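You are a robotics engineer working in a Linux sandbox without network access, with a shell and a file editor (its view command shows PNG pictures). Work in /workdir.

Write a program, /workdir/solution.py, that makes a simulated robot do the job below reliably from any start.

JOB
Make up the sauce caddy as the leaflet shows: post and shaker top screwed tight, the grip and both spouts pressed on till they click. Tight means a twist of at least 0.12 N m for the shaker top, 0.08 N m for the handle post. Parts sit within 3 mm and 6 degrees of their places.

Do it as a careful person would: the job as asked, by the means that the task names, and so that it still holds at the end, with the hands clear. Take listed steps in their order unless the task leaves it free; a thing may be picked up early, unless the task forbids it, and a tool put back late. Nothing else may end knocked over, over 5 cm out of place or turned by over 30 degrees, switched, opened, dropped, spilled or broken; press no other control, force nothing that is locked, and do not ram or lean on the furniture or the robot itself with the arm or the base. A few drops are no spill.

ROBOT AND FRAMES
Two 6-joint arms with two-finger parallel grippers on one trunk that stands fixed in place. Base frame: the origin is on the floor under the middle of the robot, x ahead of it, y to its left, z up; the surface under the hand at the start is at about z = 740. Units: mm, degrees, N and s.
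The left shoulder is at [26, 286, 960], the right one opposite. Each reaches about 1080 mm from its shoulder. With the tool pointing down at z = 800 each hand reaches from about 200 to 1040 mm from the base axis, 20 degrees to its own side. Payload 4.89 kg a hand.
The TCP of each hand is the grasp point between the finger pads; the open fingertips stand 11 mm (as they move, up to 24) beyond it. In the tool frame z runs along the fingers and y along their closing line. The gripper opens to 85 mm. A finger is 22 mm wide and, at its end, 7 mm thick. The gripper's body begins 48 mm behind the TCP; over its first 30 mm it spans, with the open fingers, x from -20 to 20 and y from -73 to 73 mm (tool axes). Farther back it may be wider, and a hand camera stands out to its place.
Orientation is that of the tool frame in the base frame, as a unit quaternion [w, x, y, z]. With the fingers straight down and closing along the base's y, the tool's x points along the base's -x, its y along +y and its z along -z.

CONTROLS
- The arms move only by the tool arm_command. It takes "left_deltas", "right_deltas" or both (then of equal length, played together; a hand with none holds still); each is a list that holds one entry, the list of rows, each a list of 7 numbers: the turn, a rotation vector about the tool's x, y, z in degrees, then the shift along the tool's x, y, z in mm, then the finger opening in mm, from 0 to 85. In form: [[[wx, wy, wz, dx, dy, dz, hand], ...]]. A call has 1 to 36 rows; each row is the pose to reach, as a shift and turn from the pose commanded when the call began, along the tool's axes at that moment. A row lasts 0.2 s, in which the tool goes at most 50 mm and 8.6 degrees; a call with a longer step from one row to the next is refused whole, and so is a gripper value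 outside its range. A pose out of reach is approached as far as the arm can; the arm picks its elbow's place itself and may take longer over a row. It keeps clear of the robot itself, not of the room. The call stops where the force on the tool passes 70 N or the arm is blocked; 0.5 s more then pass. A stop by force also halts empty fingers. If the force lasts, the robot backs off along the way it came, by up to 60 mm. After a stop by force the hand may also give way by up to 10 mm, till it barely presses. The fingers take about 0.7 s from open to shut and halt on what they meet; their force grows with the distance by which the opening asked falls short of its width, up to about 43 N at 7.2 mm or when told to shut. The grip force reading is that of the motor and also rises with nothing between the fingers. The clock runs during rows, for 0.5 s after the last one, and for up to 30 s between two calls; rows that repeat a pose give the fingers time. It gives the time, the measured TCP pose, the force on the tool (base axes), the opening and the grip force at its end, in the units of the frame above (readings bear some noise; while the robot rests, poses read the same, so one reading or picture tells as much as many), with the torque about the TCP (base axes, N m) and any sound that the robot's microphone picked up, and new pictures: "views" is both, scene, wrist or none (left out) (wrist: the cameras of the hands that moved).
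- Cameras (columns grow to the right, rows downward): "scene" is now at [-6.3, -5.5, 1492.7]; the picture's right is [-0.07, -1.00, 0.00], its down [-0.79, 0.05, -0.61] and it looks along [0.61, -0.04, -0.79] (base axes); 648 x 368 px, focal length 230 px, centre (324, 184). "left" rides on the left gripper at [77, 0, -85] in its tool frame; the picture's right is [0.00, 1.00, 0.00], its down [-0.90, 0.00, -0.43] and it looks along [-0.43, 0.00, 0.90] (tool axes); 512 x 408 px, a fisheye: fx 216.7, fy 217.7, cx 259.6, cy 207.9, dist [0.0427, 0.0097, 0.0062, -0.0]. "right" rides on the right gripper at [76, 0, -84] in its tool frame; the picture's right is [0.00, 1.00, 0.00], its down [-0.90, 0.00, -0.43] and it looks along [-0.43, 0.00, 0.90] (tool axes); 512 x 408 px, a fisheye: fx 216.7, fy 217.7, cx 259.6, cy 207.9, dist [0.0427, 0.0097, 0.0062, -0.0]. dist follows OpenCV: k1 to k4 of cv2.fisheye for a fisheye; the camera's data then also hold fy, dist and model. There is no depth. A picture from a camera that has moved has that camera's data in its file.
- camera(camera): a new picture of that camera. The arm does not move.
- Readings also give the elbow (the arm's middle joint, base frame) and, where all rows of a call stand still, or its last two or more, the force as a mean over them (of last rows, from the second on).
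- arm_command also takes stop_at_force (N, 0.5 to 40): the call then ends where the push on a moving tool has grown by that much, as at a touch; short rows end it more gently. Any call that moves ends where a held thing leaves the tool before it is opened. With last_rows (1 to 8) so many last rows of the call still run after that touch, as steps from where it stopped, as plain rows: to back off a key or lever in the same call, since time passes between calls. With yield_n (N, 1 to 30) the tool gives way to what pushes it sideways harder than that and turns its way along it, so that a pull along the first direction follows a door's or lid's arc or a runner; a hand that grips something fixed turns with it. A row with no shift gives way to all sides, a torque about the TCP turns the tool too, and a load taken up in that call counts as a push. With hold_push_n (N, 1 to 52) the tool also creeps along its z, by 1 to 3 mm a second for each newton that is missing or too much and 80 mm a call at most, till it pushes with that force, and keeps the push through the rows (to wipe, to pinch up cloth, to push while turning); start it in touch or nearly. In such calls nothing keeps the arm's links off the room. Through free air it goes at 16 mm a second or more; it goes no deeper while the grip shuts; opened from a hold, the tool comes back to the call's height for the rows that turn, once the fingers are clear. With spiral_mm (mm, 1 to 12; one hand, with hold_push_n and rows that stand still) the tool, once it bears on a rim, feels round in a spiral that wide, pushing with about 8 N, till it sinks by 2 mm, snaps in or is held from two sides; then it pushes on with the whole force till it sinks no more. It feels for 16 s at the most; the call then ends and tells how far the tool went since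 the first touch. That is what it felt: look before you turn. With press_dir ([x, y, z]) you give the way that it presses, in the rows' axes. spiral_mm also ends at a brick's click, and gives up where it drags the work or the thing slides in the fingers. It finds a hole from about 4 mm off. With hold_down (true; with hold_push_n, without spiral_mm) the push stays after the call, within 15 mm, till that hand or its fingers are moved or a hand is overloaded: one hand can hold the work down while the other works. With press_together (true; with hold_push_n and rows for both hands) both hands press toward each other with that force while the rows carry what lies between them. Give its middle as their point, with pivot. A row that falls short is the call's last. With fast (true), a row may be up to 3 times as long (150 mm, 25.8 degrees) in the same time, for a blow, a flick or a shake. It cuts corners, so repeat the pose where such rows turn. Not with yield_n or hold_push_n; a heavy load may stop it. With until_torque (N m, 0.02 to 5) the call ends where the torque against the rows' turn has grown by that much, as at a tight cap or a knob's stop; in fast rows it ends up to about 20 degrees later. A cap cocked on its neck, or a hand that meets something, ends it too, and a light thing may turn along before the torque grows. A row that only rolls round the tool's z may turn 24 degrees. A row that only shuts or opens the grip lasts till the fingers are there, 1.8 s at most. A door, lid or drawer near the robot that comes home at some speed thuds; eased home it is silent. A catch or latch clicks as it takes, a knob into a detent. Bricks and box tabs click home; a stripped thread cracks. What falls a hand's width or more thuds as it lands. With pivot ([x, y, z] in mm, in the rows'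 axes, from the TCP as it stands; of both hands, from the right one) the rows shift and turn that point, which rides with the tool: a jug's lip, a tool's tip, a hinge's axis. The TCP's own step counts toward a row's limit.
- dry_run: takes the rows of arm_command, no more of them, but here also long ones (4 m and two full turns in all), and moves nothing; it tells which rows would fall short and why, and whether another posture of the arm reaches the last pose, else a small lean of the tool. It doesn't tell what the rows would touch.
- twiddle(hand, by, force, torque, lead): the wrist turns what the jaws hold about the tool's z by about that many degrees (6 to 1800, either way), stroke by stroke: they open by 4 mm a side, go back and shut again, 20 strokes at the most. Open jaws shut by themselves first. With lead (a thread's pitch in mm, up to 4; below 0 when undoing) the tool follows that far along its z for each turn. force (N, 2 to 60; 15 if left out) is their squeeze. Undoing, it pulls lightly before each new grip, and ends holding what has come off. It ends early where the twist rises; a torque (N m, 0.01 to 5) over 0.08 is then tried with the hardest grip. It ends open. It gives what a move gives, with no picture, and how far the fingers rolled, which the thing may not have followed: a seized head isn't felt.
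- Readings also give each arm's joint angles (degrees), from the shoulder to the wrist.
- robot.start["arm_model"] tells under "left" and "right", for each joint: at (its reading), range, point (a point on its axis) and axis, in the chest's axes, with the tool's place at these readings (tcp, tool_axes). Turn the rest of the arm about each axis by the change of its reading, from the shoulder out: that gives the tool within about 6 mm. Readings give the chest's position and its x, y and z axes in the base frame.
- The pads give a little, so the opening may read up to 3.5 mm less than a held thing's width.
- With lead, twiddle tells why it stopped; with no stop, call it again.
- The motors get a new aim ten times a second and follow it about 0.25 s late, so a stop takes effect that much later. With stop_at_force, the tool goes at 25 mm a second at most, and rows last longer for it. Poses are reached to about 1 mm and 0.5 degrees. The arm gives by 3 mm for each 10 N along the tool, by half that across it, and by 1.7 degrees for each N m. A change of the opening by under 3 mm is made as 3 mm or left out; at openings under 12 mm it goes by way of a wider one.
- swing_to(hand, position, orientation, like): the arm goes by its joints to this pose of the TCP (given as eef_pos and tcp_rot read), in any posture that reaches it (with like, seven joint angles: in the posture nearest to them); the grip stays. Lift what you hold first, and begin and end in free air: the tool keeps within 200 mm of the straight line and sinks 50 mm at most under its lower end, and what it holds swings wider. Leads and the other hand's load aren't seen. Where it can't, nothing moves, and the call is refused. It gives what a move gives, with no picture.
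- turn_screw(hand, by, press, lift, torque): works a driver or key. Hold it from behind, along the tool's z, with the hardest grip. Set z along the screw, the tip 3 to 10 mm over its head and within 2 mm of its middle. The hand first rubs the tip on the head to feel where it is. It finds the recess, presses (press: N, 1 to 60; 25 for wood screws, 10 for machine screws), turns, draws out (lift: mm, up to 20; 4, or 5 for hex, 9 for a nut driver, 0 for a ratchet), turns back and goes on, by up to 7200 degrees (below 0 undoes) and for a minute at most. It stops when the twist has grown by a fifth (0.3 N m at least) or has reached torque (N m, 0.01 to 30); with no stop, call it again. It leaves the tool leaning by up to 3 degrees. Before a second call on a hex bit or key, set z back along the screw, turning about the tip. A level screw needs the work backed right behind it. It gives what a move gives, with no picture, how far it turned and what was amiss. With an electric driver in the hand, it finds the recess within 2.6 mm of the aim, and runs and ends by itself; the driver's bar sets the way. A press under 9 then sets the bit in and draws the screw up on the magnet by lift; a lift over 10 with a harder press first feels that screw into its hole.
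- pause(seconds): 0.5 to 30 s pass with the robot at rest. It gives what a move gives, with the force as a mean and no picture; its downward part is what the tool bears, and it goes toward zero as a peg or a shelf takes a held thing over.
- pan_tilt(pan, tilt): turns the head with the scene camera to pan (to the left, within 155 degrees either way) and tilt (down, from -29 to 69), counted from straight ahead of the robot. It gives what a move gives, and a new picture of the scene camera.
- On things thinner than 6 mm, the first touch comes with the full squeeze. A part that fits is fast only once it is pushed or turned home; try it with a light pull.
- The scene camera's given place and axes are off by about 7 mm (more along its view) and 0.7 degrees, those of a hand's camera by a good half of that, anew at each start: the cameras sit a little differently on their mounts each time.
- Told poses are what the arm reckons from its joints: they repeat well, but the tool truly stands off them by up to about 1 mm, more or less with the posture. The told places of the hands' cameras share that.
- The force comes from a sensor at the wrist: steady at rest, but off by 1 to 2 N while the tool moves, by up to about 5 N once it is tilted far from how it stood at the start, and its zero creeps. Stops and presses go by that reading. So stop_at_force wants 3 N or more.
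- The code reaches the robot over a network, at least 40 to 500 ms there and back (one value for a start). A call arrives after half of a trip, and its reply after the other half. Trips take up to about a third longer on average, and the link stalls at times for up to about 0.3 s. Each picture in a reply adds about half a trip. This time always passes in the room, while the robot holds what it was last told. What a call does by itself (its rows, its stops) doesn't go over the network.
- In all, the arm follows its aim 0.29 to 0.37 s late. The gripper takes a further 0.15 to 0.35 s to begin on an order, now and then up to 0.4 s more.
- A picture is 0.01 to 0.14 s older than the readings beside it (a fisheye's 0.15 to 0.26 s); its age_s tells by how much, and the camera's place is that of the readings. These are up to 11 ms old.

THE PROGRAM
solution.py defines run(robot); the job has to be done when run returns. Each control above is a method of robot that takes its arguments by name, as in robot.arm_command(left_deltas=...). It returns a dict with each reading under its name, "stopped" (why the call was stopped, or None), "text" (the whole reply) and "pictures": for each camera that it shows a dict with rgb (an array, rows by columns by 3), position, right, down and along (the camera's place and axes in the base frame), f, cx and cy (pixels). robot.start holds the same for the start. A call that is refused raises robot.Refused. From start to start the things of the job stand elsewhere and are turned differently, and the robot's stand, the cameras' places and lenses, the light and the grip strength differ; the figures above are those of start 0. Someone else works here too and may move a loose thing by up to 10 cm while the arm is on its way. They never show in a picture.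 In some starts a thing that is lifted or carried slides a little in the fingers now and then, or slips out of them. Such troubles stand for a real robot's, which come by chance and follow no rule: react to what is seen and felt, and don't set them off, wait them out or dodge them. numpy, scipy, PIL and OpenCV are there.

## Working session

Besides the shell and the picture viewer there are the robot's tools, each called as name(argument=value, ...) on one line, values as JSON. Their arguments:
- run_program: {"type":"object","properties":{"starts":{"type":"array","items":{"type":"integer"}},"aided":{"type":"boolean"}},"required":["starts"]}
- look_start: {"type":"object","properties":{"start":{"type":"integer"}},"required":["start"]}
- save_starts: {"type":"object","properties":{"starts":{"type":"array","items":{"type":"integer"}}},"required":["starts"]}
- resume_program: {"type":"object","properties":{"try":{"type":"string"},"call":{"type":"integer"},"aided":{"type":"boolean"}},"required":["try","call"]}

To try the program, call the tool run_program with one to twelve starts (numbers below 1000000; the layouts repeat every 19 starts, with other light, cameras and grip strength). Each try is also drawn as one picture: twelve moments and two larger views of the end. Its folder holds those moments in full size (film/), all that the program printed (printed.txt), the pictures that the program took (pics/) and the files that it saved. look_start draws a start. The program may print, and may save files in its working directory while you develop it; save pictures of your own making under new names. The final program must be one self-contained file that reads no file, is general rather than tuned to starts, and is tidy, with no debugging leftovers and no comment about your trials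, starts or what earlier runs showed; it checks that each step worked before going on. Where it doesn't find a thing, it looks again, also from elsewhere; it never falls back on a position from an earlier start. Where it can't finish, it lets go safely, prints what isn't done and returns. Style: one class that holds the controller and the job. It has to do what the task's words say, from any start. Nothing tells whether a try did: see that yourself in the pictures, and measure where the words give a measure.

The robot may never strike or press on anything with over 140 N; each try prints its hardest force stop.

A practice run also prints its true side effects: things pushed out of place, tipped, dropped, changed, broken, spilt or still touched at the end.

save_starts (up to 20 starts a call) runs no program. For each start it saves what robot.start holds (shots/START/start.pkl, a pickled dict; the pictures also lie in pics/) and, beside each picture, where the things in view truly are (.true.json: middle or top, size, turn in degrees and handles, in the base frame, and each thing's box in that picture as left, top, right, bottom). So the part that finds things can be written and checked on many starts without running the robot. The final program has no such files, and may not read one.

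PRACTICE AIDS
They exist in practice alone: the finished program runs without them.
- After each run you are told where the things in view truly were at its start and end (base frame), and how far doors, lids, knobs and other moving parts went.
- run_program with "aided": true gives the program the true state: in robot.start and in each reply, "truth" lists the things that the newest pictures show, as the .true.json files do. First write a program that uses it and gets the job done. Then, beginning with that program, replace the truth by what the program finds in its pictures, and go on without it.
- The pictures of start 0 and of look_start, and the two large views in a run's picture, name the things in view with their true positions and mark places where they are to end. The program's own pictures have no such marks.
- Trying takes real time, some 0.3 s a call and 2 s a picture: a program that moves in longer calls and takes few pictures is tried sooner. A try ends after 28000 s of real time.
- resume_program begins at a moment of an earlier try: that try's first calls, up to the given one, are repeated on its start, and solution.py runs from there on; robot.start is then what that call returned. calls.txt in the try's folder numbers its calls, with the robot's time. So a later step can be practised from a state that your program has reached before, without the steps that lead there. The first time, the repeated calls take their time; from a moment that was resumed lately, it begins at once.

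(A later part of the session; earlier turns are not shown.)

```bash
cd /workdir; cat src/a_geometry* src/b_vision*
```

```text
"""Make up the sauce caddy as its leaflet shows.

Units are mm, degrees, N and N m, in the base frame.  A tool pose is [x, y, z, yaw, lean]: the TCP, the heading of the
tool, and how far the fingers are swung from straight down towards that heading.  A part's place is (origin, axis): the
middle of its underside and the direction from there to its top.
"""
from contextlib import suppress
from functools import lru_cache
from types import SimpleNamespace

import cv2
import numpy as np
from scipy.ndimage import gaussian_filter, gaussian_filter1d, map_coordinates
from scipy.optimize import least_squares
from scipy.spatial import ConvexHull
from scipy.spatial.transform import Rotation

TABLE = 740.0
DECK = TABLE + 30.0
CADDY_HALF = (105.0, 64.0)
HANDS = ("left", "right")
SIDE = {"left": 1, "right": -1}
Z = np.array([0.0, 0.0, 1.0])
UP = np.array([0.0, 0.0, 1.0, 0.0, 0.0])
ARM_GIVE = 0.41  # mm by which the commanded pose runs ahead of the tool for each N of push


def part(label, seat, home, entry, play, hold, width, waist, outline, host=None):
    """Describe a part.

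    seat: its place in the caddy's own axes; home: the height of its underside over the table once fitted; entry: how
    far it sinks from the first possible touch; play: how far off centre it still goes in; hold, width: the height of
    the fingertips on it and its width there; waist: where along it to take it when it lies, best first; outline:
    (radius, height, colour of the stretch that ends there), from the underside up; host: the part it goes on.
    """
    profile = np.array([point[:2] for point in outline], float)
    return SimpleNamespace(label=label, seat=seat, home=home, entry=entry, play=play, hold=hold, width=width,
                           waist=waist, host=host, profile=profile, colours=[point[2] for point in outline],
                           height=profile[-1, 1])


def spout_outline(colour):
    return [(14, 0, colour), (14, 15, colour), (4.5, 19, colour), (2.3, 33, colour)]


# In the leaflet's order.
PARTS = {
    "post": part("handle post", (0, 30), 30, 12, 0.8, 110, 13, (50, 60, 40, 72, 85, 100),
                 [(16, 0, "steel"), (16, 16, "steel"), (7, 16, "steel"), (7, 136, "steel"), (4, 136, "steel"),
                  (4, 146, "steel")]),
    "grip": part("handle grip", (0, 30), 165, 11.2, 0.4, 9, 33.5, (19,),
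                 [(11, 0, "black"), (11, 13, "black"), (17, 16, "black"), (17, 23, "black"), (14, 26, "black")],
                 "post"),
    "soy": part("soy bottle", (-68, 30), 10, 20, 1.5, 99.5, 18, (42, 30),
                [(21, 0, "sauce"), (23, 2, "sauce"), (23, 24, "sauce"), (23, 48, "red"), (19.5, 72, "sauce"),
                 (12.5, 98, "sauce"), (9, 98, "black"), (9, 108, "black")]),
    "vinegar": part("vinegar bottle", (68, 30), 10, 20, 1.5, 109.5, 18, (52, 66, 38),
                    [(19, 0, "brown"), (21, 2, "brown"), (21, 22, "brown"), (21, 83, "yellow"), (17.5, 96, "brown"),
                     (12, 108, "brown"), (9, 108, "brown"), (9, 118, "brown")]),
    "red": part("red spout", (-68, 30), 108, 9.5, 0.6, 3, 28, (9,), spout_outline("red"), "soy"),
    "yellow": part("yellow spout", (68, 30), 118, 9.5, 0.6, 3, 28, (9,), spout_outline("yellow"), "vinegar"),
    "pot": part("chilli pot", (-68, -30), 10, 20, 1.5, 32, 48, (28,),
                [(22, 0, "white"), (24, 2, "white"), (24, 52, "white"), (20, 52, "white")]),
    "shaker": part("pepper shaker", (0, -30), 10, 20, 1.5, 42, 36, (38,),
                   [(16.5, 0, "pepper"), (18, 2, "pepper"), (18, 27, "pepper"), (18, 45, "black"), (18, 61, "pepper"),
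                    (16, 63, "pepper"), (13.2, 63, "pepper"), (13.2, 73, "pepper")]),
    "picks": part("toothpick holder", (68, -30), 10, 20, 1.5, 42, 31, (38,),
                  [(14, 0, "green"), (15.5, 2, "green"), (15.5, 64, "green"), (12, 72, "green")]),
    "top": part("shaker top", (0, -30), 73.6, 9, 0.8, 2, 35, (7,),
                [(17.5, 0, "steel"), (17.5, 12, "steel"), (12, 16.5, "steel"), (3, 18, "steel")], "shaker"),
    "lid": part("chilli pot lid", (-68, -30), 55, 7, 1.5, 16, 15.5, (8,),
                [(18, 0, "white"), (18, 7, "white"), (24, 7, "white"), (24, 9, "white"), (6.5, 15, "white"),
                 (7.8, 25, "blue"), (6, 28, "blue")], "pot"),
}
LARGEST_FIRST = ("soy", "vinegar", "pot", "shaker", "picks", "lid", "red", "yellow", "post", "top", "grip")
WELLS = {"soy": 23.75, "vinegar": 21.75, "pot": 24.75, "shaker": 18.75, "picks": 16.25}
PRESSED = ("grip", "red", "yellow")
# Length and turn of each thread, the twist to reach, and the push while running down and while tightening.  It is the
# push that keeps the shaker from spinning in its well.
THREADS = {"post": SimpleNamespace(length=4.0, turn=1440, twist=0.095, push=6, final_push=6),
           "top": SimpleNamespace(length=5.4, turn=540, twist=0.135, push=10, final_push=20)}
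# Colours against the table's, in logarithms: the palest and the deepest (red - green, blue - green), the spread about
# the line between them, and the range of lightness.
COLOURS = {
    "table": ((-0.01, 0.01), (0.02, -0.03), 0.035, (-0.55, 0.3)),
    "wood": ((0.24, -0.27), (0.50, -0.68), 0.06, (-1.5, 0.2)),
    "paper": ((0.11, -0.17), (0.16, -0.30), 0.05, (-0.2, 1.0)),
    "white": ((0.10, -0.15), (0.14, -0.21), 0.045, (-0.4, 1.0)),
    "steel": ((0.08, -0.10), (0.12, -0.18), 0.045, (-0.15, 1.2)),
    "black": ((0.09, -0.12), (0.14, -0.17), 0.045, (-2.5, -0.25)),
    "black gloss": ((0.0, 0.0), (0.15, -0.14), 0.07, (-2.5, -0.9)),
    "sauce": ((0.04, -0.01), (0.30, -0.10), 0.09, (-2.5, -0.65)),
    "sauce over wood": ((0.15, -0.15), (0.62, -0.66), 0.09, (-2.5, -1.15)),
    "pepper": ((0.11, -0.15), (0.20, -0.30), 0.045, (-0.8, 0.4)),
    "chilli": ((0.16, -0.18), (0.80, -0.27), 0.06, (-1.0, 0.5)),
    "brown": ((0.22, -0.12), (0.65, -0.55), 0.10, (-1.3, -0.15)),
    "red": ((0.45, -0.09), (1.55, -0.22), 0.11, (-1.1, 0.3)),
    "yellow": ((0.23, -0.62), (0.36, -1.90), 0.07, (-1.0, 0.4)),
    "green": ((-0.22, -0.34), (-0.62, -0.62), 0.09, (-1.4, 0.2)),
    "blue": ((-0.03, 0.10), (-0.18, 0.38), 0.05, (-0.7, 0.3)),
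}
SECOND_COLOURS = {"black": "black gloss", "sauce": "sauce over wood"}


# ---------------------------------------------------------------------------------------------------------- geometry

def heading(yaw):
    angle = np.radians(yaw)
    return np.stack([np.cos(angle), np.sin(angle), np.zeros_like(angle)], -1)


def unit(vectors):
    return vectors / (np.linalg.norm(vectors, axis=-1, keepdims=True) + 1e-9)


def axes_about(axis):
    """A rotation matrix whose third column is the given direction."""
    first = unit(np.cross([0.0, 1.0, 0.0] if abs(axis[2]) > 0.7 else Z, axis))
    return np.stack([first, np.cross(axis, first), axis], 1)


def tool_axes(pose):
    pose = np.asarray(pose, float)
    ahead, side = heading(pose[..., 3]), heading(pose[..., 3] + 90)
    lean = np.radians(pose[..., 4])[..., None]
    along = ahead * np.sin(lean) - Z * np.cos(lean)
    return np.stack([np.cross(side, along), side, along], -1)


def tip_reach(opening):
    """How far the fingertips stand beyond the TCP."""
    return np.sqrt(57.5 ** 2 - (opening / 2 - 5.7) ** 2) - 33.2


def pose_with(local, point, yaw, lean):
    """The poses that bring a point given in the tool's axes to a point in the room."""
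    yaw, lean = np.broadcast_arrays(np.asarray(yaw, float), np.asarray(lean, float))
    pose = np.concatenate([np.zeros(yaw.shape + (3,)), yaw[..., None], lean[..., None]], -1)
    pose[..., :3] = point - tool_axes(pose) @ np.asarray(local, float)
    return pose


def drawn_back(poses, distance):
    """The poses moved back along the tool."""
    return pose_with([0, 0, distance], poses[..., :3], poses[..., 3], poses[..., 4])


def tip_pose(point, yaw, lean, opening):
    return pose_with([0, 0, tip_reach(opening)], point, yaw, lean)


def grasp_pose(name, origin, yaw, lean):
    """The poses that hold an upright part; a leaning fingertip keeps its lower corner off what lies beneath it."""
    spec = PARTS[name]
    corner = 11 * abs(np.sin(np.radians(lean))) if name in ("soy", "vinegar", "red", "yellow", "top", "lid") else 0
    return tip_pose(origin + Z * (spec.hold + corner), yaw, lean, spec.width)


def interpolate(poses, step, turn):
    """Fill a list of poses with steps of at most `step` mm and `turn` degrees, leaving out the first."""
    path = [np.asarray(poses[0], float)]
    for goal in poses[1:]:
        start, change = path[-1], np.asarray(goal, float) - path[-1]
        count = max(1, int(np.ceil(max(np.linalg.norm(change[:3]) / step, np.hypot(*change[3:]) / turn))))
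        path += [start + change * k / count for k in range(1, count + 1)]
    return np.array(path[1:])


def box_points(x, y, z, pitch):
    ticks = [np.linspace(low, high, int(np.ceil(abs(high - low) / pitch)) + 1) for low, high in (x, y, z)]
    points = np.stack(np.meshgrid(*ticks, indexing="ij"), -1)
    shell = np.ones(points.shape[:3], bool)
    shell[1:-1, 1:-1, 1:-1] = False
    return points[shell]


@lru_cache(maxsize=None)
def hand_points(opening):
    """Points all over the gripper and its camera, in the tool's axes."""
    half, tip = opening / 2, tip_reach(opening)
    finger = [box_points((-11, 11), (half, half + 7.5), (tip - 6, tip), 8),
              box_points((-11, 11), (half, half + 13), (tip - 38, tip - 6), 11),
              box_points((-16, 16), (half, half + 31), (tip - 52, tip - 41), 11)]
    for share in np.linspace(0, 1, 5):
        y = (1 - share) * (half + 31) + share * (62 + 0.13 * opening)
        z = (1 - share) * (tip - 50) - share * (62 + 0.3 * opening)
        finger.append(box_points((-19, 19), (10, y), (z, z), 12))
    finger = np.vstack(finger)
    body = [39 * heading(np.arange(0, 360, 15.0)) + Z * z for z in (-100, -130, -160, -200, -250, -295)]
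    plug = box_points((-55, -28), (-16, 16), (-123, -82), 11)
    camera = box_points((60, 98), (-18, 18), (-118, -80), 13)
    return np.vstack([finger, finger * [1, -1, 1], *body, plug, camera])


def radius_at(name, height):
    radii, heights = PARTS[name].profile.T
    heights = heights + 1e-6 * np.arange(len(heights))
    return np.maximum(np.interp(height - 0.01, heights, radii), np.interp(height + 0.01, heights, radii))


def solid_points(name, place):
    """Points all over a part that stands or lies at the given place."""
    heights = np.unique(np.r_[PARTS[name].profile[:, 1], np.arange(0, PARTS[name].height, 12)])
    ring = heading(np.arange(0, 360, 30.0))
    points = np.vstack([ring * radius_at(name, height) + Z * height for height in heights])
    return place[0] + points @ axes_about(place[1]).T


def parked(side):
    return np.array([400, 500 * side, 1020, 0, 0.0])


def arm_posture(hand, poses):
    """For each pose, the margin in degrees to the arm's limits, and the centres of balls that cover its wrist."""
    axes, sign = tool_axes(poses), -SIDE[hand]
    shoulder = np.array([60.0, 420.0 * SIDE[hand], 960.0])
    wrist = poses[:, :3] - 242 * axes[:, :, 2]
    x, y = (wrist - shoulder)[:, :2].T
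    bearing = np.degrees(np.arctan2(y, x) - sign * np.arcsin(np.minimum(134 / np.hypot(x, y), 1)))
    ahead, side = heading(bearing), heading(bearing + 90)
    inward = -sign * np.degrees(np.arcsin(np.sum(axes[:, :, 2] * side, 1)))
    link = unit(np.cross(axes[:, :, 2], side))
    middle = wrist - 100 * link
    out, up = np.sum((middle - shoulder) * ahead, 1), middle[:, 2] - shoulder[2]
    elbow = np.arccos(np.clip((out ** 2 + up ** 2 - 425 ** 2 - 392 ** 2) / (2 * 425 * 392), -1, 1))
    forearm = np.arctan2(up, out) - np.arctan2(425 * np.sin(elbow), 392 + 425 * np.cos(elbow))
    fold, elbow = np.degrees([np.arctan2(link[:, 2], np.sum(link * ahead, 1)) - forearm, elbow])
    roll = -np.degrees(np.arctan2(np.sum(link * axes[:, :, 1], 1), -np.sum(link * axes[:, :, 0], 1)))
    roll += 360 * np.round((poses[:, 3] - bearing - roll) / 360)
    joints = [elbow - 15, 152 - elbow, 70 + inward, 168 - abs(roll), 152 - fold]
    own_arm = [55 - inward, (165 - fold - inward) / 2, np.maximum(145 - elbow, (out - 170) / 4), (out - 20) / 4]
    trunk = [(np.hypot(x, y + 2 * shoulder[1]) - 295) / 4,
             np.maximum(wrist[:, 0] - 235, wrist[:, 2] - 1040) / 4]
    other_hand = [(np.linalg.norm(point[:, :2] - parked(-SIDE[hand])[:2], axis=1) - 230) / 4 for point in (wrist, poses)]
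    outer = middle - sign * 127 * side
    balls = [middle + sign * 15 * side, middle - 20 * link, (middle + wrist) / 2, (middle + outer) / 2, outer,
             outer - sign * 20 * side]
    return np.min(joints + own_arm + trunk + other_hand, 0), np.stack(balls, 1)


def tilt_of(place):
    return np.degrees(np.arccos(np.clip(place[1][2], -1, 1)))


def middle_of(name, place):
    return place[0] + place[1] * PARTS[name].height / 2


def caddy_point(caddy, u, v, z):
    return np.array([caddy[0], caddy[1], z]) + u * heading(caddy[2]) + v * heading(caddy[2] + 90)


def local_xy(frame, x, y):
    """Coordinates along and across the heading of a frame given as (x, y, yaw)."""
    cos, sin = np.cos(np.radians(frame[2])), np.sin(np.radians(frame[2]))
    return (x - frame[0]) * cos + (y - frame[1]) * sin, (y - frame[1]) * cos - (x - frame[0]) * sin


def ground_at(caddy, x, y):
    u, v = local_xy(caddy, x, y)
    return np.where((abs(u) < CADDY_HALF[0]) & (abs(v) < CADDY_HALF[1]), DECK, TABLE)


def longest_run(flags):
    """First and last index of the longest stretch of true values, or None."""
    edges = np.flatnonzero(np.diff(np.r_[0, flags.astype(int), 0])).reshape(-1, 2)
    if not len(edges):
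        return None
    first, end = edges[np.argmax(edges[:, 1] - edges[:, 0])]
    return first, end - 1


def next_probe(touches, play, sink):
    """Where a bore most likely is, given earlier touches as (x, y, height over the expected rim).

    Close to the bore a part settles a little into the chamfer, and within its play it sinks in altogether.
    """
    ticks = np.arange(-7, 7.01, 0.15)
    x, y = np.meshgrid(ticks, ticks, indexing="ij")
    touches = np.array(touches)[:, :, None, None]
    miss = np.hypot(x - touches[:, 0], y - touches[:, 1])
    inside = 1 / (1 + np.exp(np.minimum((miss - play) / 0.1, 30)))
    doubt = np.minimum(0.003 * 1.35 ** np.arange(len(touches)), 0.5)[::-1, None, None]
    belief = 0
    for rim in np.arange(-2, 9, 0.25):
        height = touches[:, 2] - rim
        on_rim = np.exp(-0.5 * ((height + 0.75 * np.maximum(play + 1.2 - miss, 0)) / 0.3) ** 2)
        sunk = 0.4 * np.exp(-0.5 * ((height + sink) / 0.8) ** 2)
        belief += (np.exp(-0.5 * rim ** 2) + 0.02) * np.prod(inside * sunk + (1 - inside) * on_rim + doubt, 0)
    belief = gaussian_filter(belief / (1 + (x ** 2 + y ** 2) / 6) ** 3, max(play, 0.5) / 0.25)
    return np.array([x.flat[belief.argmax()], y.flat[belief.argmax()], 0])


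# ------------------------------------------------------------------------------------------------------------ vision

def mounted(view, mount):
    """The view with its camera shifted and turned (mm and degrees, in its own axes) from where it is said to be."""
< truncated lines 298-429 >
..., cv2.CC_STAT_AREA] > 700))
    if len(rows) < 3000:
        raise RuntimeError("the table is not in sight")
    return np.r_[np.percentile(xs[rows], [0.3, 99.8]), np.percentile(ys[columns], [0.3, 99.7])]


def on_leaflet(across, up):
    """Points on the leaflet's face in its own axes; below zero, `up` runs out over the table."""
    return np.stack(np.broadcast_arrays(np.minimum(0.259 * up, up), across, TABLE + 0.966 * np.maximum(up, 0)), -1)


def find_leaflet(views, table):
    """Look for the white sheet's lower margin, with no white before it and beside it."""
    along, ends, rises = np.linspace(-200, 200, 21), np.repeat([-1, 1], 4), np.tile([6, 14, 22, 30], 2)
    bands = [(on_leaflet(along, 5), 2), (on_leaflet(204 * ends, rises), 2), (on_leaflet(along, -5), -1),
             (on_leaflet(along, -12), -1), (on_leaflet(218 * ends, rises), -2)]

    def score(leaflets):
        return sum(weight * seen_as(views, placed(leaflets, band), "paper").sum(1) for band, weight in bands) / 58

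    xs, ys = np.arange(table[0] + 150, table[1] + 1, 6), np.arange(table[2] + 150, table[3] - 149, 12)
    guesses = np.vstack([grid(xs, ys, yaw) for yaw in range(-9, 10, 3)])
    leaflet, share = climb(score, guesses[score(guesses).argmax()], np.array([3, 8, 1.0]), 3)
    if share < 0.45:
        raise RuntimeError("the leaflet is not in sight")
    return leaflet


def find_caddy(views, table):
    """Look for a wooden rectangle of the caddy's size on the table; which way round it stands is left open."""
    inside = grid(np.linspace(-98, 98, 8), np.linspace(-57, 57, 5), DECK)
    around = box_points((-117, 117), (-76, 76), (DECK, DECK), 24)
    around = around[(abs(around[:, 0]) > 116) | (abs(around[:, 1]) > 75)]

    def score(caddies):
        return (seen_as(views, placed(caddies, inside), "wood").mean(1)
                - seen_as(views, placed(caddies, around), "wood").mean(1))

    cells = grid(np.arange(table[0] + 40, table[1] - 40, 12), np.arange(table[2] + 40, table[3] - 40, 12), DECK)
    cells = cells[np.argsort(-seen_as(views, cells, "wood"))[:400]]
    guesses = np.vstack([cells * [1, 1, 0] + Z * yaw for yaw in range(0, 180, 10)])
    caddy, share = climb(score, guesses[score(guesses).argmax()], np.array([6, 6, 4.0]), 2)
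    if share < 0.3:
        raise RuntimeError("the caddy is not in sight")
    return caddy


def caddy_edges(caddy, eye):
    """Points and outward directions along the wells' rims and round the caddy as seen from an eye; which are rims."""
    ring, along = heading(np.arange(0, 360, 7.5)), np.linspace(-0.92, 0.92, 40)[:, None]
    points = [np.r_[PARTS[name].seat, DECK] + radius * ring for name, radius in WELLS.items()]
    normals = [ring] * len(WELLS)
    eye = np.r_[local_xy(caddy, *eye[:2]), 0]
    for side in range(4):
        out, half, length = heading(90.0 * side), CADDY_HALF[side % 2], CADDY_HALF[1 - side % 2]
        height = TABLE if out @ eye > half else DECK
        points.append(out * half + along * length * heading(90.0 * side + 90) + Z * height)
        normals.append(np.tile(out, (len(along), 1)))
    points = np.vstack(points)
    return points, np.vstack(normals), np.arange(len(points)) < len(WELLS) * len(ring)


def find_edges(view, caddy, reach, rims):
    """Look across the caddy's expected edges, up to `reach` pixels each way, for where they really are.

    Returns the edge points in the caddy's axes, the pixels and directions found for them, and how many were in sight.
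    """
    points, normals, is_rim = caddy_edges(caddy, view.position)
    pixels, ahead, aside = (project(view, placed(caddy, points + 0.1 * step))
                            for step in (0, normals, np.cross(Z, normals)))
    across = unit((aside - pixels)[:, ::-1] * [1, -1])
    across *= np.sign(np.sum(across * (ahead - pixels), 1))[:, None]
    offsets = np.arange(-reach - 2, reach + 2.01, 0.25)
    where = np.moveaxis(pixels[:, None] + offsets[:, None] * across[:, None], -1, 0)[::-1]
    red, blue = (map_coordinates(channel, where, order=1) for channel in (view.red, view.blue))
    slope = 4 * gaussian_filter1d(np.where(is_rim[:, None], red, blue - red), 2.5, axis=1, order=1)[:, 8:-8]
    best = slope.argmax(1)
    in_sight = map_coordinates(view.free, where, order=0).all(1) & (rims | ~is_rim)
    found = in_sight & (slope.max(1) > np.where(is_rim, 0.03, 0.08)) & (best > 0) & (best < slope.shape[1] - 1)
    return points[found], (pixels + offsets[8 + best, None] * across)[found], across[found], in_sight.sum()


def fit_caddy(views, caddy, places, far=True, calibrate=False):
    """Move the caddy, and if asked the camera's mount, till its edges lie where the pictures show them.

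    `far` starts with a wide search.  Also tells the number of edge points that the parts leave in sight, and the share
    of them that fit.
    """
    def cameras(values):
        return [mounted(view, values[3:]) for view in views] if calibrate else views

    def misses(values):
        return np.concatenate([np.sum((project(view, placed(values, points)) - pixels) * across, 1)
                               for view, (points, pixels, across, _) in zip(cameras(values), edges)])

    def costs(values):
        return np.r_[misses(values), (values - start) / [30, 30, 30, 8, 8, 8, 0.8, 0.8, 0.8][:len(start)]]

    for view in views:
        view.free = view.clear & ~covered(view, places, 4)
    values = start = np.r_[caddy, np.zeros(6 * calibrate)]
    for reach, rims in [(16, False), (8, False)] * far + [(4, True), (2, True), (2, True)]:
        edges = [find_edges(view, values[:3], reach, rims) for view in cameras(values)]
        values = least_squares(costs, values, loss="soft_l1", f_scale=reach / 8, max_nfev=25).x
    in_sight = sum(edge[3] for edge in edges)
    return SimpleNamespace(caddy=values[:3], mount=values[3:], in_sight=in_sight,
                           share=np.sum(abs(misses(values)) < 0.8) / (in_sight + 1))


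def set_backdrop(view, table, leaflet, caddy):
    """Note for each pixel how well it fits what would show there without the parts.

    `open` marks the pixels beside the leaflet, and `plain` those of them that show the table or the caddy.
    """
    near, far, right, left = table + [3, -3, 3, -3]
    corners = [[x, y, TABLE, 0, 0] for x, y in ((near, right), (near, left), (far, left), (far, right), (near, right))]
    outline = np.round(project(view, interpolate(corners, 20, 1)[:, :3])).astype(np.int32)
    on_table = cv2.fillPoly(np.zeros(view.clear.shape, np.uint8), [outline], 1) > 0
    box = box_points((-CADDY_HALF[0], CADDY_HALF[0]), (-CADDY_HALF[1], CADDY_HALF[1]), (TABLE, DECK), 30)
    on_caddy = silhouette(view, [placed(caddy, box)], 2)
    strip = on_leaflet(np.linspace(0, 71, 5)[:, None], np.array([-2.0, 150, 300])).reshape(-1, 3)
    strip = np.vstack([strip, strip * [0, 1, 0] + [146, 0, TABLE]])
    view.open = view.clear & ~silhouette(view, [placed(leaflet, strip + [0, y, 0]) for y in range(-213, 213, 71)])
    view.plain = view.open & (on_table | on_caddy)
    grey = np.max([likeness(view, colour) for colour in ("paper", "white", "black", "pepper")], 0)
    view.backdrop = np.where(on_caddy, np.maximum(likeness(view, "wood"), likeness(view, "table")),
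                             np.where(on_table, likeness(view, "table"), grey))


@lru_cache(maxsize=None)
def surface(name, pitch):
    """Evenly spread points on a part in its own axes, with their normals, areas and colours."""
    spec = PARTS[name]
    corners = np.vstack([[0, 0], spec.profile, [0, spec.height]])
    colours = [*spec.colours, "chilli" if name == "pot" else spec.colours[-1]]
    rings = []
    for low, high, colour in zip(corners, corners[1:], colours):
        length = np.linalg.norm(high - low)
        steps = max(1, round(length / pitch))
        for radius, height in low + (high - low) * (np.arange(steps)[:, None] + 0.5) / steps:
            count = max(3, round(2 * np.pi * radius / pitch))
            ring = heading(np.arange(count) * 360 / count + 137.5 * len(rings))
            rings.append((ring * radius + Z * height, (ring * (high - low)[1] - Z * (high - low)[0]) / length,
                          np.full(count, 2 * np.pi * radius * length / steps / count), np.full(count, colour)))
    return [np.concatenate(column) for column in zip(*rings)]


@lru_cache(maxsize=None)
def attitudes(name):
    """The ways a part can rest, upright first: how far its axis is tilted, and how high its origin lies."""
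    spec = PARTS[name]
    heights = np.arange(0.5, spec.height)
    centre = np.array([0, np.average(heights, weights=radius_at(name, heights) ** 2)])
    corners = np.vstack([spec.profile, spec.profile * [-1, 1]])
    hull = ConvexHull(corners)
    found = [(90.0, 7.0)] if name == "post" else []  # with its foot over the table's edge
    for (out, up, offset), ends in zip(hull.equations, corners[hull.simplices]):
        before, after = sorted((ends - centre) @ [up, -out])
        if out > -1e-6 and before < 1 and after > -1 and after - before > 5:
            found.append((np.degrees(np.arccos(np.clip(-up, -1, 1))), -offset))
    return [(tilt, height) for tilt, height in sorted(found) if tilt < 179 or spec.height < 100]


def match(views, name, rest, frames, pitch):
    """Compare the views with a part at each frame (x and y of its middle, azimuth).

    `rest` is its tilt, the height of its origin over the ground, and the height of the ground.  Returns the pixels
    that have its colours, those that show the backdrop instead, and how many there are to judge by.
    """
    tilt, height, ground = rest
    points, normals, areas, colours = surface(name, pitch)
    turn = Rotation.from_euler("y", tilt, degrees=True).as_matrix()
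    middle = Z * (ground + height + turn[2, 2] * PARTS[name].height / 2)
    points, normals = (points - Z * PARTS[name].height / 2) @ turn.T, normals @ turn.T
    if TABLE < ground < DECK:
        areas = areas * (points[:, 2] + middle[2] > DECK)
    kinds, kind = np.unique(colours, return_inverse=True)
    room_points = placed(frames, (points + middle).astype(np.float32))
    sums = 0
    for view in views:
        eye = np.stack(np.broadcast_arrays(*local_xy(frames.T, *view.position[:2]), view.position[2]), -1) - middle
        distance = np.linalg.norm(eye, axis=1, keepdims=True)
        facing = (eye @ normals.T - np.sum(points * normals, 1)) / distance
        index = pixel_index(view, room_points)
        weight = np.maximum(facing, 0) * areas * (view.focal[0] / distance) ** 2 * view.free[index]
        if "steel" in kinds:  # bright only where it does not mirror the table
            weight *= 2 * facing * normals[:, 2] - eye[:, 2:] / distance > -0.2
        fit = np.choose(kind, [likeness(view, colour)[index] for colour in kinds])
        sums += np.sum(weight * [fit, view.backdrop[index], 0.4 + 0.6 * view.plain[index], np.ones(fit.shape)], 2)
    return SimpleNamespace(votes=sums[0] - sums[1], share=(sums[0] - sums[1]) / (sums[2] + 60),
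                           colour=(sums[0] + 25) / (sums[3] + 50))


def find_spots(views, table, caddy, others):
    """The cells of the table and of the caddy's deck on which most views show something not yet accounted for."""
    cells = grid(np.arange(table[0] - 6, table[1], 6), np.arange(table[2] - 6, table[3] + 7, 6), TABLE)
    cells[:, 2] = ground_at(caddy, cells[:, 0], cells[:, 1])
    odd, seen = 0.0, 0.0
    for view in views:
        index = pixel_index(view, cells + Z * 10)
        counts = (view.plain & ~covered(view, others, 2))[index]
        odd, seen = odd + counts * (view.backdrop[index] < 0.5), seen + counts
    return cells[odd > 0.55 * seen + 0.3]


def thickest(spots, count):
    """The middles of the largest clusters of spots."""
    middles = []
    while len(spots) and len(middles) < count:
        distances = np.linalg.norm(spots[:, None] - spots, axis=2)
        index = np.sum(distances < 20, 1).argmax()
        middles.append(spots[index])
        spots = spots[distances[index] > 80]
    return middles


def find_part(views, name, spots, resting, others):
    """Search round the spots (x, y, height of the ground) for a part in any of the given attitudes."""
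    for view in views:
        view.free = view.open & ~covered(view, others, 1)
    guesses, fits = [], []
    for tilt, height in resting:
        azimuths = np.arange(0, 360, 10 if PARTS[name].height > 100 else 30) if 1 < tilt < 179 else [0]
        for ground in np.unique(spots[:, 2]):
            frames = np.vstack([spots[spots[:, 2] == ground] * [1, 1, 0] + Z * azimuth for azimuth in azimuths])
            shares = np.concatenate([match(views, name, (tilt, height, ground), batch, 9).share
                                     for batch in np.array_split(frames, len(frames) // 1000 + 1)])
            for _ in range(3):
                frame = frames[shares.argmax()]
                guesses.append((shares.max(), (tilt, height, ground), frame))
                turned = abs((frames[:, 2] - frame[2] + 180) % 360 - 180) > 45
                shares[(np.linalg.norm((frames - frame)[:, :2], axis=1) < 25) & ~turned] = -np.inf
    for _, rest, frame in sorted(guesses, key=lambda guess: -guess[0])[:1 + 2 * len(resting)]:
        frame, votes = climb(lambda frames: match(views, name, rest, frames, 3).votes, frame,
                             np.array([3, 3, 4.0 * (1 < rest[0] < 179)]), 2)
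        axis = heading(frame[2]) * np.sin(np.radians(rest[0])) + Z * np.cos(np.radians(rest[0]))
        origin = np.r_[frame[:2] - axis[:2] * PARTS[name].height / 2, rest[1] + rest[2]]
        fits.append(SimpleNamespace(place=(origin, axis), votes=votes, shares=[
            match(some, name, rest, frame[None], 3).share[0] for some in (views, views[-1:])]))
    best = max(fit.shares[0] for fit in fits)
    return max(fits, key=lambda fit: (fit.shares[0] > best - 0.15, fit.votes))


def find_again(views, name, place, others):
    """Search for a part close to where it was, resting as it did."""
    tilt, height = min(attitudes(name), key=lambda attitude: abs(attitude[0] - tilt_of(place)))
    x, y, _ = middle_of(name, place)
    spots = grid(x + np.arange(-12, 13, 6), y + np.arange(-12, 13, 6), np.round(place[0][2] - height, 1))
    return find_part(views, name, spots, [(tilt, height)], others)


def shows(views, name, origin, others):
    """False if the views lack a part's colours where it would stand upright, or show the backdrop there instead."""
    for view in views:
        reach = np.linalg.norm((origin - view.position)[:2]) - 20
        view.free = view.clear & ~covered(view, {
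            other: place for other, place in others.items()
            if PARTS[other].host == name or np.linalg.norm((place[0] - view.position)[:2]) < reach}, 2)
    found = match(views, name, (0, 0, origin[2]), origin[None] * [1, 1, 0], 3)
    return found.colour[0] > 0.3 and found.share[0] > -0.25
```

```bash
cd /workdir; sed -n 1,135p src/b_vision.py
```

```text
# ------------------------------------------------------------------------------------------------------------ vision

def mounted(view, mount):
    """The view with its camera shifted and turned (mm and degrees, in its own axes) from where it is said to be."""
    position, axes = view.told
    return SimpleNamespace(**{**vars(view), "position": position + axes @ mount[:3],
                              "axes": axes @ Rotation.from_rotvec(mount[3:], degrees=True).as_matrix()})


def project(view, points):
    """Columns and rows at which the fisheye shows the points."""
    local = (points - view.position.astype(points.dtype)) @ view.axes.astype(points.dtype)
    radius = np.hypot(local[..., 0], local[..., 1]) + 1e-6
    angle = np.arctan2(radius, local[..., 2])
    k1, k2, k3, k4 = view.dist
    square = angle * angle
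    scale = angle * (1 + square * (k1 + square * (k2 + square * (k3 + square * k4)))) / radius
    return local[..., :2] * scale[..., None] * view.focal + view.centre


def pixel_index(view, points):
    """Rows and columns for looking the points up; those outside the picture land on its border."""
    pixels = (project(view, points) + 0.5).astype(int)
    return np.clip(pixels[..., 1], 0, view.clear.shape[0] - 1), np.clip(pixels[..., 0], 0, view.clear.shape[1] - 1)


def silhouette(view, solids, grow=0):
    """The pixels covered by convex solids, each given as a cloud of points."""
    mask = np.zeros(view.clear.shape, np.uint8)
    for points in solids:
        pixels = project(view, points)[(points - view.position) @ view.axes[:, 2] > 0]
        if len(pixels):
            cv2.fillConvexPoly(mask, cv2.convexHull(np.round(pixels).astype(np.int32)), 1)
    return cv2.dilate(mask, np.ones((2 * grow + 1, 2 * grow + 1), np.uint8)) > 0


def covered(view, places, grow):
    """The pixels covered by parts at the given places."""
    ring, solids = heading(np.arange(0, 360, 22.5)), []
    for name, (origin, axis) in places.items():
        circles = [origin + (ring * radius + Z * height) @ axes_about(axis).T for radius, height in PARTS[name].profile]
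        solids += [np.vstack(pair) for pair in zip(circles, circles[1:])]
    return silhouette(view, solids, grow)


def make_view(picture, mount, gripper):
    """Wrap a hand camera's picture; `clear` marks the pixels that show the room rather than the gripper's points."""
    log = np.log(cv2.GaussianBlur(np.asarray(picture["rgb"], np.float32), (0, 0), 0.7) + 10)
    red, green, blue = np.moveaxis(log, -1, 0)
    axes = np.array([picture[key] for key in ("right", "down", "along")], float).T
    view = mounted(SimpleNamespace(
        told=(np.array(picture["position"], float), axes), focal=np.float32([picture["f"], picture["fy"]]),
        centre=np.float32([picture["cx"], picture["cy"]]), dist=[float(k) for k in picture["dist"]], red=red,
        blue=blue, tones=np.stack([red - green, blue - green, (red + green + blue) / 3]), likeness={}), mount)
    clear = np.zeros(red.shape, np.uint8)
    cv2.circle(clear, tuple(int(c) for c in view.centre), int(1.12 * picture["f"]), 1, -1)
    gripper = gripper[(gripper - view.position) @ view.axes[:, 2] > 15]
    sizes = 8 * picture["f"] / np.linalg.norm(gripper - view.position, axis=1)
    for (column, row), size in zip(project(view, gripper), sizes):
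        cv2.circle(clear, (int(column), int(row)), int(size), 0, -1)
    clear[[0, -1]] = clear[:, [0, -1]] = 0
    view.clear = clear > 0
    return view


def balance(view, tint=None):
    """Measure a view's tones against the table's, the bluest large area unless its tint is given; return that tint."""
    tones = view.tones[:, view.clear]
    if tint is None:
        blueness = tones[1] - tones[0]
        tint = np.median(tones[:2, blueness > np.percentile(blueness, 92)], 1)
    for reach in (0.08, 0.06, 0.05):
        table = tones[:, np.hypot(*(tones[:2] - tint[:, None])) < reach]
        if table.shape[1] > 1500:
            tint = np.median(table[:2], 1)
    lightness = np.percentile((table if table.shape[1] > 300 else tones)[2], 55)
    view.tones = view.tones - np.float32([*tint, lightness])[:, None, None]
    return tint


def likeness(view, colour):
    """For each pixel, from 0 to 1, how well it fits a colour."""
    if colour not in view.likeness:
        (a0, b0), (a1, b1), spread, (darkest, lightest) = COLOURS[colour]
        a, b, light = view.tones[0] - a0, view.tones[1] - b0, view.tones[2]
        share = np.clip((a * (a1 - a0) + b * (b1 - b0)) / ((a1 - a0) ** 2 + (b1 - b0) ** 2), 0, 1)
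        off = ((a - share * (a1 - a0)) ** 2 + (b - share * (b1 - b0)) ** 2) / spread ** 2
        off += ((light - np.clip(light, darkest, lightest)) / 0.22) ** 2
        fit = (np.exp(-0.5 * off) * view.clear).astype(np.float16)
        second = SECOND_COLOURS.get(colour)
        view.likeness[colour] = np.maximum(fit, likeness(view, second)) if second else fit
    return view.likeness[colour]


def seen_as(views, points, colour):
    """The mean likeness to a colour at each point, over the views that have it in sight."""
    total, count = 0.0, 1e-3
    for view in views:
        index = pixel_index(view, points)
        total, count = total + likeness(view, colour)[index].astype(np.float32), count + view.clear[index]
    return total / count


def grid(xs, ys, z):
    return np.stack(np.broadcast_arrays(xs[:, None], ys[None, :], z), -1).reshape(-1, 3)


def placed(frames, points):
    """Points given in the axes of a frame (x, y, yaw), for any number of frames."""
    frames = np.asarray(frames, points.dtype)[..., None, :3]
    cos, sin = np.cos(np.radians(frames[..., 2])), np.sin(np.radians(frames[..., 2]))
    u, v, z = points.T
    x, y = frames[..., 0] + u * cos - v * sin, frames[..., 1] + u * sin + v * cos
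    return np.stack(np.broadcast_arrays(x, y, z), -1)


def climb(score, values, steps, halvings):
    """Pattern search for the values with the best score, halving the steps whenever it comes to rest."""
    offsets = np.stack(np.meshgrid(*[[0, -1, 1] if step else [0] for step in steps]), -1).reshape(-1, len(steps))
    for _ in range(40):
        scores = score(values + offsets * steps)
        values = values + offsets[scores.argmax()] * steps
        if scores.argmax() == 0:
            steps, halvings = steps / 2, halvings - 1
            if halvings < 0:
                break
    return values, scores.max()


def find_table(views):
    """The near, far, right and left edge of the blue table top."""
    xs, ys = np.arange(150, 1150, 4.0), np.arange(-700, 700, 4.0)
    blue = np.max([seen_as([view], grid(xs, ys, TABLE), "table") for view in views], 0).reshape(len(xs), -1) > 0.6
```

```bash
cd /workdir; cat src/c_motion.py
```

```text
class SauceCaddyJob:
    """Drives the two arms and makes up the caddy.  A step that goes wrong raises RuntimeError and is tried again."""

    def __init__(self, robot):
        self.robot = robot
        self.reading = robot.start
        self.heard = []
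        self.opening = {hand: min(85.0, robot.start[hand + "_gripper_width"]) for hand in HANDS}
        self.mount = {hand: np.zeros(6) for hand in HANDS}
        self.tint = {}         # the table's colour in each camera
        self.calibrated = False
        self.table = None      # near, far, right and left edge
        self.leaflet = None    # middle of its front foot and the heading into it
        self.caddy = None      # x, y, yaw
        self.places = {}       # every part that is known and not in a hand
        self.handled = set()   # parts that have been in a hand
        self.seated = {}       # parts in their places, with how far they have been fastened
        self.held = None
        self.hand = HANDS[0]   # the hand that moved last
        self.mishaps = []      # hand and pose of each move that fell short or met something
        self.setbacks = 0

    # ------------------------------------------------------------------------------------------------------- moving

    def frame(self, hand):
        w, x, y, z = self.reading[hand + "_tcp_rot"]
        return np.array(self.reading[hand + "_eef_pos"], float), Rotation.from_quat([x, y, z, w]).as_matrix()

    def pose(self, hand):
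        position, axes = self.frame(hand)
        yaw = np.degrees(np.arctan2(-axes[0, 1], axes[1, 1]))
        joints = self.reading[hand + "_joint angles"]
        yaw += 360 * np.round((SIDE[hand] * (joints[6] - joints[0]) - yaw) / 360)
        return np.r_[position, yaw, np.degrees(np.arctan2(axes[:, 2] @ heading(yaw), -axes[2, 2]))]

    def command(self, hand, rows, **options):
        """Play rows of turn and shift.  Any stop but an awaited touch is a setback."""
        rows = [[*map(float, row), float(self.opening[hand])] for row in rows]
        self.reading, self.hand = self.robot.arm_command(**{hand + "_deltas": [rows]}, **options), hand
        if self.reading.get("heard"):
            self.heard.append(str(self.reading["heard"]))
        stop = self.reading["stopped"] or ""
        if self.held:
            label, width = PARTS[self.held.name].label, self.reading[self.held.hand + "_gripper_width"]
            if "left the tool" in stop or width < 2:
                self.held = None
                raise RuntimeError("the %s slipped out of the fingers" % label)
            if abs(width - self.held.width) > 3:
                self.held.width = width
                raise RuntimeError("the %s shifted in the fingers" % label)
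        if stop and "as much as was asked" not in stop and "left the tool" not in stop and "spiral_mm" not in options:
            self.mishaps.append((hand, self.pose(hand)))
            raise RuntimeError(stop)
        return "as much as was asked" in stop

    def rows_for(self, hand, path):
        position, axes = self.frame(hand)
        turns = Rotation.from_matrix(axes.T @ tool_axes(path)).as_rotvec(degrees=True)
        return np.c_[turns, (path[:, :3] - position) @ axes]

    def move(self, hand, *poses, step=45, **options):
        """Go through the poses in straight lines; tell whether a touch ended the move."""
        path = interpolate([self.pose(hand), *poses], step, 8)
        while len(path):
            count = 20 if np.ptp(path[:36, 3]) + np.ptp(path[:36, 4]) > 160 else 36
            leg, path = path[:count], path[count:]
            if self.command(hand, self.rows_for(hand, leg), **options):
                return True
            if abs(self.pose(hand) - leg[-1]).max() > 8:
                self.mishaps.append((hand, np.asarray(poses[-1], float)))
                raise RuntimeError("the %s hand fell short" % hand)
        return False

    def in_reach(self, hand, poses):
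        """Ask the robot whether the arm can follow the way through the poses."""
        rows = self.rows_for(hand, interpolate([self.pose(hand), *poses], 120, 25))
        rows = np.c_[rows, np.full(len(rows), self.opening[hand])].tolist()
        return "fall short" not in self.robot.dry_run(**{hand + "_deltas": [rows]})["text"]

    def feel(self, hand, pose, force=4, step=3):
        return self.move(hand, pose, step=step, stop_at_force=force)

    def rise(self, hand, height):
        self.move(hand, self.pose(hand) + UP * height, step=15)

    def fingers(self, hand, opening):
        self.opening[hand] = min(opening, 85)
        self.command(hand, [np.zeros(6)])
        return self.reading[hand + "_gripper_width"]

    def push(self, hand, force, turn=0.0, **options):
        """Push straight down, while turning the fingertips clockwise about the vertical."""
        down = self.frame(hand)[1].T @ -Z
        angles = np.linspace(0, turn, int(np.ceil(turn / 8)) + 1)[1:] if turn else np.zeros(6)
        if turn:
            options["pivot"] = [0.0, 0.0, float(tip_reach(self.reading[hand + "_gripper_width"]))]
        self.command(hand, [[*down * angle, 0, 0, 0] for angle in angles], hold_push_n=force,
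                     press_dir=down.tolist(), **options)

    def ease(self, hand):
        """Take the push off the tool."""
        lift = ARM_GIVE * max(self.reading[hand + "_contact_force"][2], 0) * (self.frame(hand)[1].T @ Z)
        self.command(hand, [[0, 0, 0, *lift * share] for share in (0.5, 1)])

    def twist(self, hand):
        """The torque about the vertical through the fingertips.  Its zero depends on the pose."""
        lever = self.frame(hand)[1][:, 2] * tip_reach(self.reading[hand + "_gripper_width"]) / 1000
        return self.reading[hand + "_ft_torque"][2] - np.cross(lever, self.reading[hand + "_contact_force"])[2]

    # ----------------------------------------------------------------------------------------------------- planning

    def home(self, name):
        return caddy_point(self.caddy, *PARTS[name].seat, TABLE + PARTS[name].home)

    def pillars(self, skip):
        """The parts and the stud as upright cylinders: x, y, radius, top."""
        pillars = [[*self.home("post")[:2], 3, DECK + 12]] if "post" not in skip else []
        for name, (origin, axis) in self.places.items():
            if name in skip:
                continue
            profile = PARTS[name].profile
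            if axis[2] > 0.9:
                pillars += [[*origin[:2], max(low[0], high[0]), origin[2] + high[1]]
                            for low, high in zip(profile, profile[1:]) if high[1] > low[1]]
            else:
                for height in np.arange(3, PARTS[name].height, 8):
                    centre, radius = origin + axis * height, radius_at(name, height)
                    pillars.append([*centre[:2], radius + 1, centre[2] + radius])
        return pillars

    def room_gap(self, points, skip):
        """How far each point stays from the wall, the leaflet, the caddy and the parts."""
        x, y, z = np.moveaxis(points, -1, 0)
        behind, across = local_xy(self.leaflet, x, y)
        to_leaflet = np.maximum(np.maximum(0.259 * (z - TABLE) - 0.966 * behind, abs(across) - 210), z - TABLE - 290)
        u, v = local_xy(self.caddy, x, y)
        to_caddy = np.maximum(np.maximum(abs(u) - CADDY_HALF[0], abs(v) - CADDY_HALF[1]), z - DECK)
        to_next_table = np.maximum(y - self.table[2] + 70, z - TABLE - 110)
        gap = np.minimum(np.minimum(self.table[1] - x, to_leaflet), np.minimum(to_caddy, to_next_table))
        low, high = points.reshape(-1, 3).min(0) - 30, points.reshape(-1, 3).max(0) + 30
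        for px, py, radius, top in self.pillars(skip):
            if top > low[2] and low[0] - radius < px < high[0] + radius and low[1] - radius < py < high[1] + radius:
                gap = np.minimum(gap, np.maximum(np.hypot(x - px, y - py) - radius, z - top))
        return gap

    def clearance(self, hand, poses, opening, skip=(), load=None, slack=0):
        """The free space round the hand at each pose, up to 30 mm; below zero over `slack` beyond the arm's limits."""
        poses = np.atleast_2d(poses)
        local = hand_points(round(opening))
        body = local[:, 2] < -30
        if load is not None:
            local, body = np.vstack([local, load]), np.r_[body, np.ones(len(load), bool)]
        points = (local @ np.swapaxes(tool_axes(poses), 1, 2) + poses[:, None, :3]).astype(np.float32)
        margin, balls = arm_posture(hand, poses)
        gap = np.minimum(self.room_gap(points, skip).min(1), points[:, body, 2].min(1) - TABLE)
        gap = np.minimum(gap, np.minimum(self.room_gap(balls, skip), balls[..., 2] - TABLE).min(1) - 48)
        return np.minimum(np.minimum(gap, 30), 3 * (margin + slack))

    def shunned(self, hand, poses):
        """For each pose, how often something has gone wrong close to it."""
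        return sum((abs(poses - pose) < [50, 50, 120, 35, 11]).all(1) for who, pose in self.mishaps if who == hand)

    def merit(self, hand, poses, opening, skip):
        """How good each pose is to come down to: roomy, well within reach and with little turn of the wrist."""
        gap = np.minimum(self.clearance(hand, poses, opening, skip), self.clearance(hand, poses + UP * 30, opening, skip))
        reach = np.minimum(arm_posture(hand, poses)[0], arm_posture(hand, poses + UP * 130)[0])
        reach = np.minimum(reach, 25) / 5 - 10 * (reach < 0)
        room = np.minimum(gap, 12) + 3 * np.minimum(gap - 3, 0)
        return room + reach - abs(poses[:, 3]) / 100 - 10 * self.shunned(hand, poses)

    def route(self, hand, goal):
        """Up, across and down with room all the way: a load low over the table, an empty hand above all on it."""
        start, opening, load, high = self.pose(hand), self.opening[hand], None, TABLE + 160
        if self.held and self.held.hand == hand:
            opening, load, high = self.held.width, solid_points(self.held.name, self.held.place), TABLE
        low, narrow = min(start[2], goal[2]), []
        first = max(low, high) if np.linalg.norm((goal - start)[:2]) > 30 else low
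        for height in np.r_[np.arange(first, 1141, 20), np.arange(first - 20, low - 20, -20)]:
            for back in (0, 70, 140):
                corners = np.array([start, start, goal, goal])
                corners[:, 2] = np.maximum(corners[:, 2], height)
                corners[1:3, 0] = np.minimum(corners[1:3, 0], max(start[0], goal[0]) - back)
                way = [*(corners if back else corners[[0, 3]]), goal]
                path = interpolate([start, start, *way], 15, 8)
                gaps = self.clearance(hand, path, opening, load=load, slack=6)
                gaps[np.linalg.norm((path - start)[:, :3], axis=1) < 60] += max(4 - gaps[0], 0)
                if gaps.min() >= 18 and self.in_reach(hand, way):
                    return way
                if 0 < gaps.min() < 18:
                    narrow.append((np.sum(np.maximum(18 - gaps, 0) ** 6) ** (1 / 6) + len(narrow) / 10, way))
        for _, way in sorted(narrow, key=lambda entry: entry[0])[:12]:
            if self.in_reach(hand, way):
                return way
        self.mishaps.append((hand, goal))
        raise RuntimeError("no free way for the %s hand" % hand)

    def travel(self, hand, goal):
        """Bring a hand over to a pose, with the other one out of its way."""
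        self.park(HANDS[hand == "left"])
        self.move(hand, *self.route(hand, goal))

    def park(self, hand):
        if np.linalg.norm(self.pose(hand) - parked(SIDE[hand])) > 20:
            self.move(hand, *self.route(hand, parked(SIDE[hand])))

    def plan_carry(self, name, origin, target):
        """Choose the hand, the lean and the two headings for taking an upright part to a target."""
        spec, yaws = PARTS[name], np.arange(-195, 196, 15.0)
        best = SimpleNamespace(merit=-np.inf)
        for lean in (0, 12, -12, 24, -24, -36, -48):
            for hand in HANDS:
                picks, puts = grasp_pose(name, origin, yaws, lean), grasp_pose(name, target, yaws, lean)
                at_pick = self.merit(hand, picks, spec.width + 18, (name,))
                at_put = self.merit(hand, puts, spec.width + 12, (name, spec.host))
                merit = at_pick.max() + at_put.max() - abs(lean) / 4
                if merit > best.merit:
                    best = SimpleNamespace(merit=merit, hand=hand, lean=lean, pick_yaw=yaws[at_pick.argmax()],
                                           put_yaw=yaws[at_put.argmax()])
            if best.merit > 28:
                break
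        if best.merit < -20:
            raise RuntimeError("no room to take hold of the " + spec.label)
        return best

    def free_spots(self, name):
        """A few places with room to set a part down, the nearest first; for the post also the empty caddy's deck."""
        near, far, right, left = self.table
        cells = grid(np.arange(near + 50, far - 50, 20), np.arange(right + 50, left - 50, 20), TABLE)
        cost = np.linalg.norm(cells - self.places[name][0], axis=1) - 8 * np.minimum(self.room_gap(cells, (name,)), 60)
        spots = [caddy_point(self.caddy, u, 6, DECK) for u in (-31, 31) if name == "post"]
        for _ in range(6):
            spots.append(cells[cost.argmin()])
            cost[np.linalg.norm(cells - spots[-1], axis=1) < 90] = np.inf
        return [spot for spot in spots if spot[2] == DECK or self.room_gap(spot[None], (name,))[0] > 32]

    def plan_stand(self, name):
        """Choose how to take a fallen part between the fingers and swing it upright, or nearer to it, on a free spot."""
        spec, (origin, axis) = PARTS[name], self.places[name]
        tilt, middle = tilt_of((origin, axis)), middle_of(name, (origin, axis))
        swing, width = min(tilt, 95 if tilt < 170 else 90), 2 * radius_at(name, spec.waist[0])
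        azimuths = [np.degrees(np.arctan2(axis[1], axis[0]))] if tilt < 170 else range(-180, 180, 30)
        picks = []
        for way, lean in [(1, lean) for lean in (-57, -45, -35, -25, -15, 0)] + [(-1, lean) for lean in (42, 35, 25, 15, 0)]:
            for rank, station in enumerate(spec.waist):
                point, angle = origin + axis * station, np.radians(lean)
                depth = (point[2] - ground_at(self.caddy, *point[:2]) - 1.5 - 11 * abs(np.sin(angle))) / np.cos(angle)
                yaws = np.add.outer(azimuths, [-360, 0, 360]).ravel() + 90 - 90 * way
                poses = pose_with([0, 0, tip_reach(width) - min(depth, 9)], point, yaws[abs(yaws) < 230], lean)
                picks += [(*pose, way, rank) for pose in poses]
        picks, spots, solid = np.array(picks), self.free_spots(name), solid_points(name, (origin, axis))
        yaws, best = np.arange(-160, 161, 20.0), SimpleNamespace(merit=-np.inf)
        for hand in HANDS:
            at_pick = self.merit(hand, picks[:, :5], width + 20, (name,)) - 2 * picks[:, 6]
            for index in np.argsort(-at_pick)[:20]:
                pick, lean = picks[index, :5], picks[index, 4] + picks[index, 5] * swing
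                load = np.vstack([(solid - pick[:3]) @ tool_axes(pick), [[x, 0, tip_reach(width)] for x in (-12, 12)]])
                local = (middle - pick[:3]) @ tool_axes(pick)
                height = -((load - local) @ tool_axes([0, 0, 0, 0, lean])[2]).min()
                for rank, spot in enumerate(spots):
                    if at_pick[index] + 16 - rank / 2 < best.merit:
                        break
                    puts = pose_with(local, spot + Z * height, yaws, lean)
                    at_put = [self.merit(hand, poses, width + 20, (name,)) for poses in (puts, drawn_back(puts, 45))]
                    merit = at_pick[index] + np.minimum(*at_put) - rank / 2
                    if merit.max() > best.merit:
                        best = SimpleNamespace(merit=merit.max(), hand=hand, pick=pick, put=puts[merit.argmax()],
                                               width=width, spot=spot, upright=swing == tilt)
        if best.merit < -20:
            raise RuntimeError("no room to stand up the " + spec.label)
        return best

    def plan_strokes(self, name, origin):
        """Choose the hand, the lean and the widest sweep of headings for screwing a part."""
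        spec, yaws = PARTS[name], np.arange(-210, 211, 5.0)
        best = SimpleNamespace(merit=-np.inf)
        for lean in (0, 10, -10, 20, -20, 28, -28):
            for hand in HANDS:
                poses = grasp_pose(name, origin, yaws, lean)
                gap = self.clearance(hand, poses, spec.width + 10, (name, spec.host), slack=-2)
                for need in (10, 6, 3):
                    run = longest_run(gap > need + 4 * self.shunned(hand, poses))
                    if run is None or run[0] == run[1]:
                        continue
                    middle, sweep = yaws[list(run)].mean(), min(yaws[run[1]] - yaws[run[0]], 180)
                    merit = min(sweep, 100) * (need + 2) / 12 - abs(lean) / 2 + 25 * (hand == self.hand)
                    if merit > best.merit:
                        best = SimpleNamespace(merit=merit, hand=hand, lean=lean, first=middle + sweep / 2, sweep=sweep)
        if best.merit == -np.inf:
            raise RuntimeError("no room to turn the " + spec.label)
        return best
```

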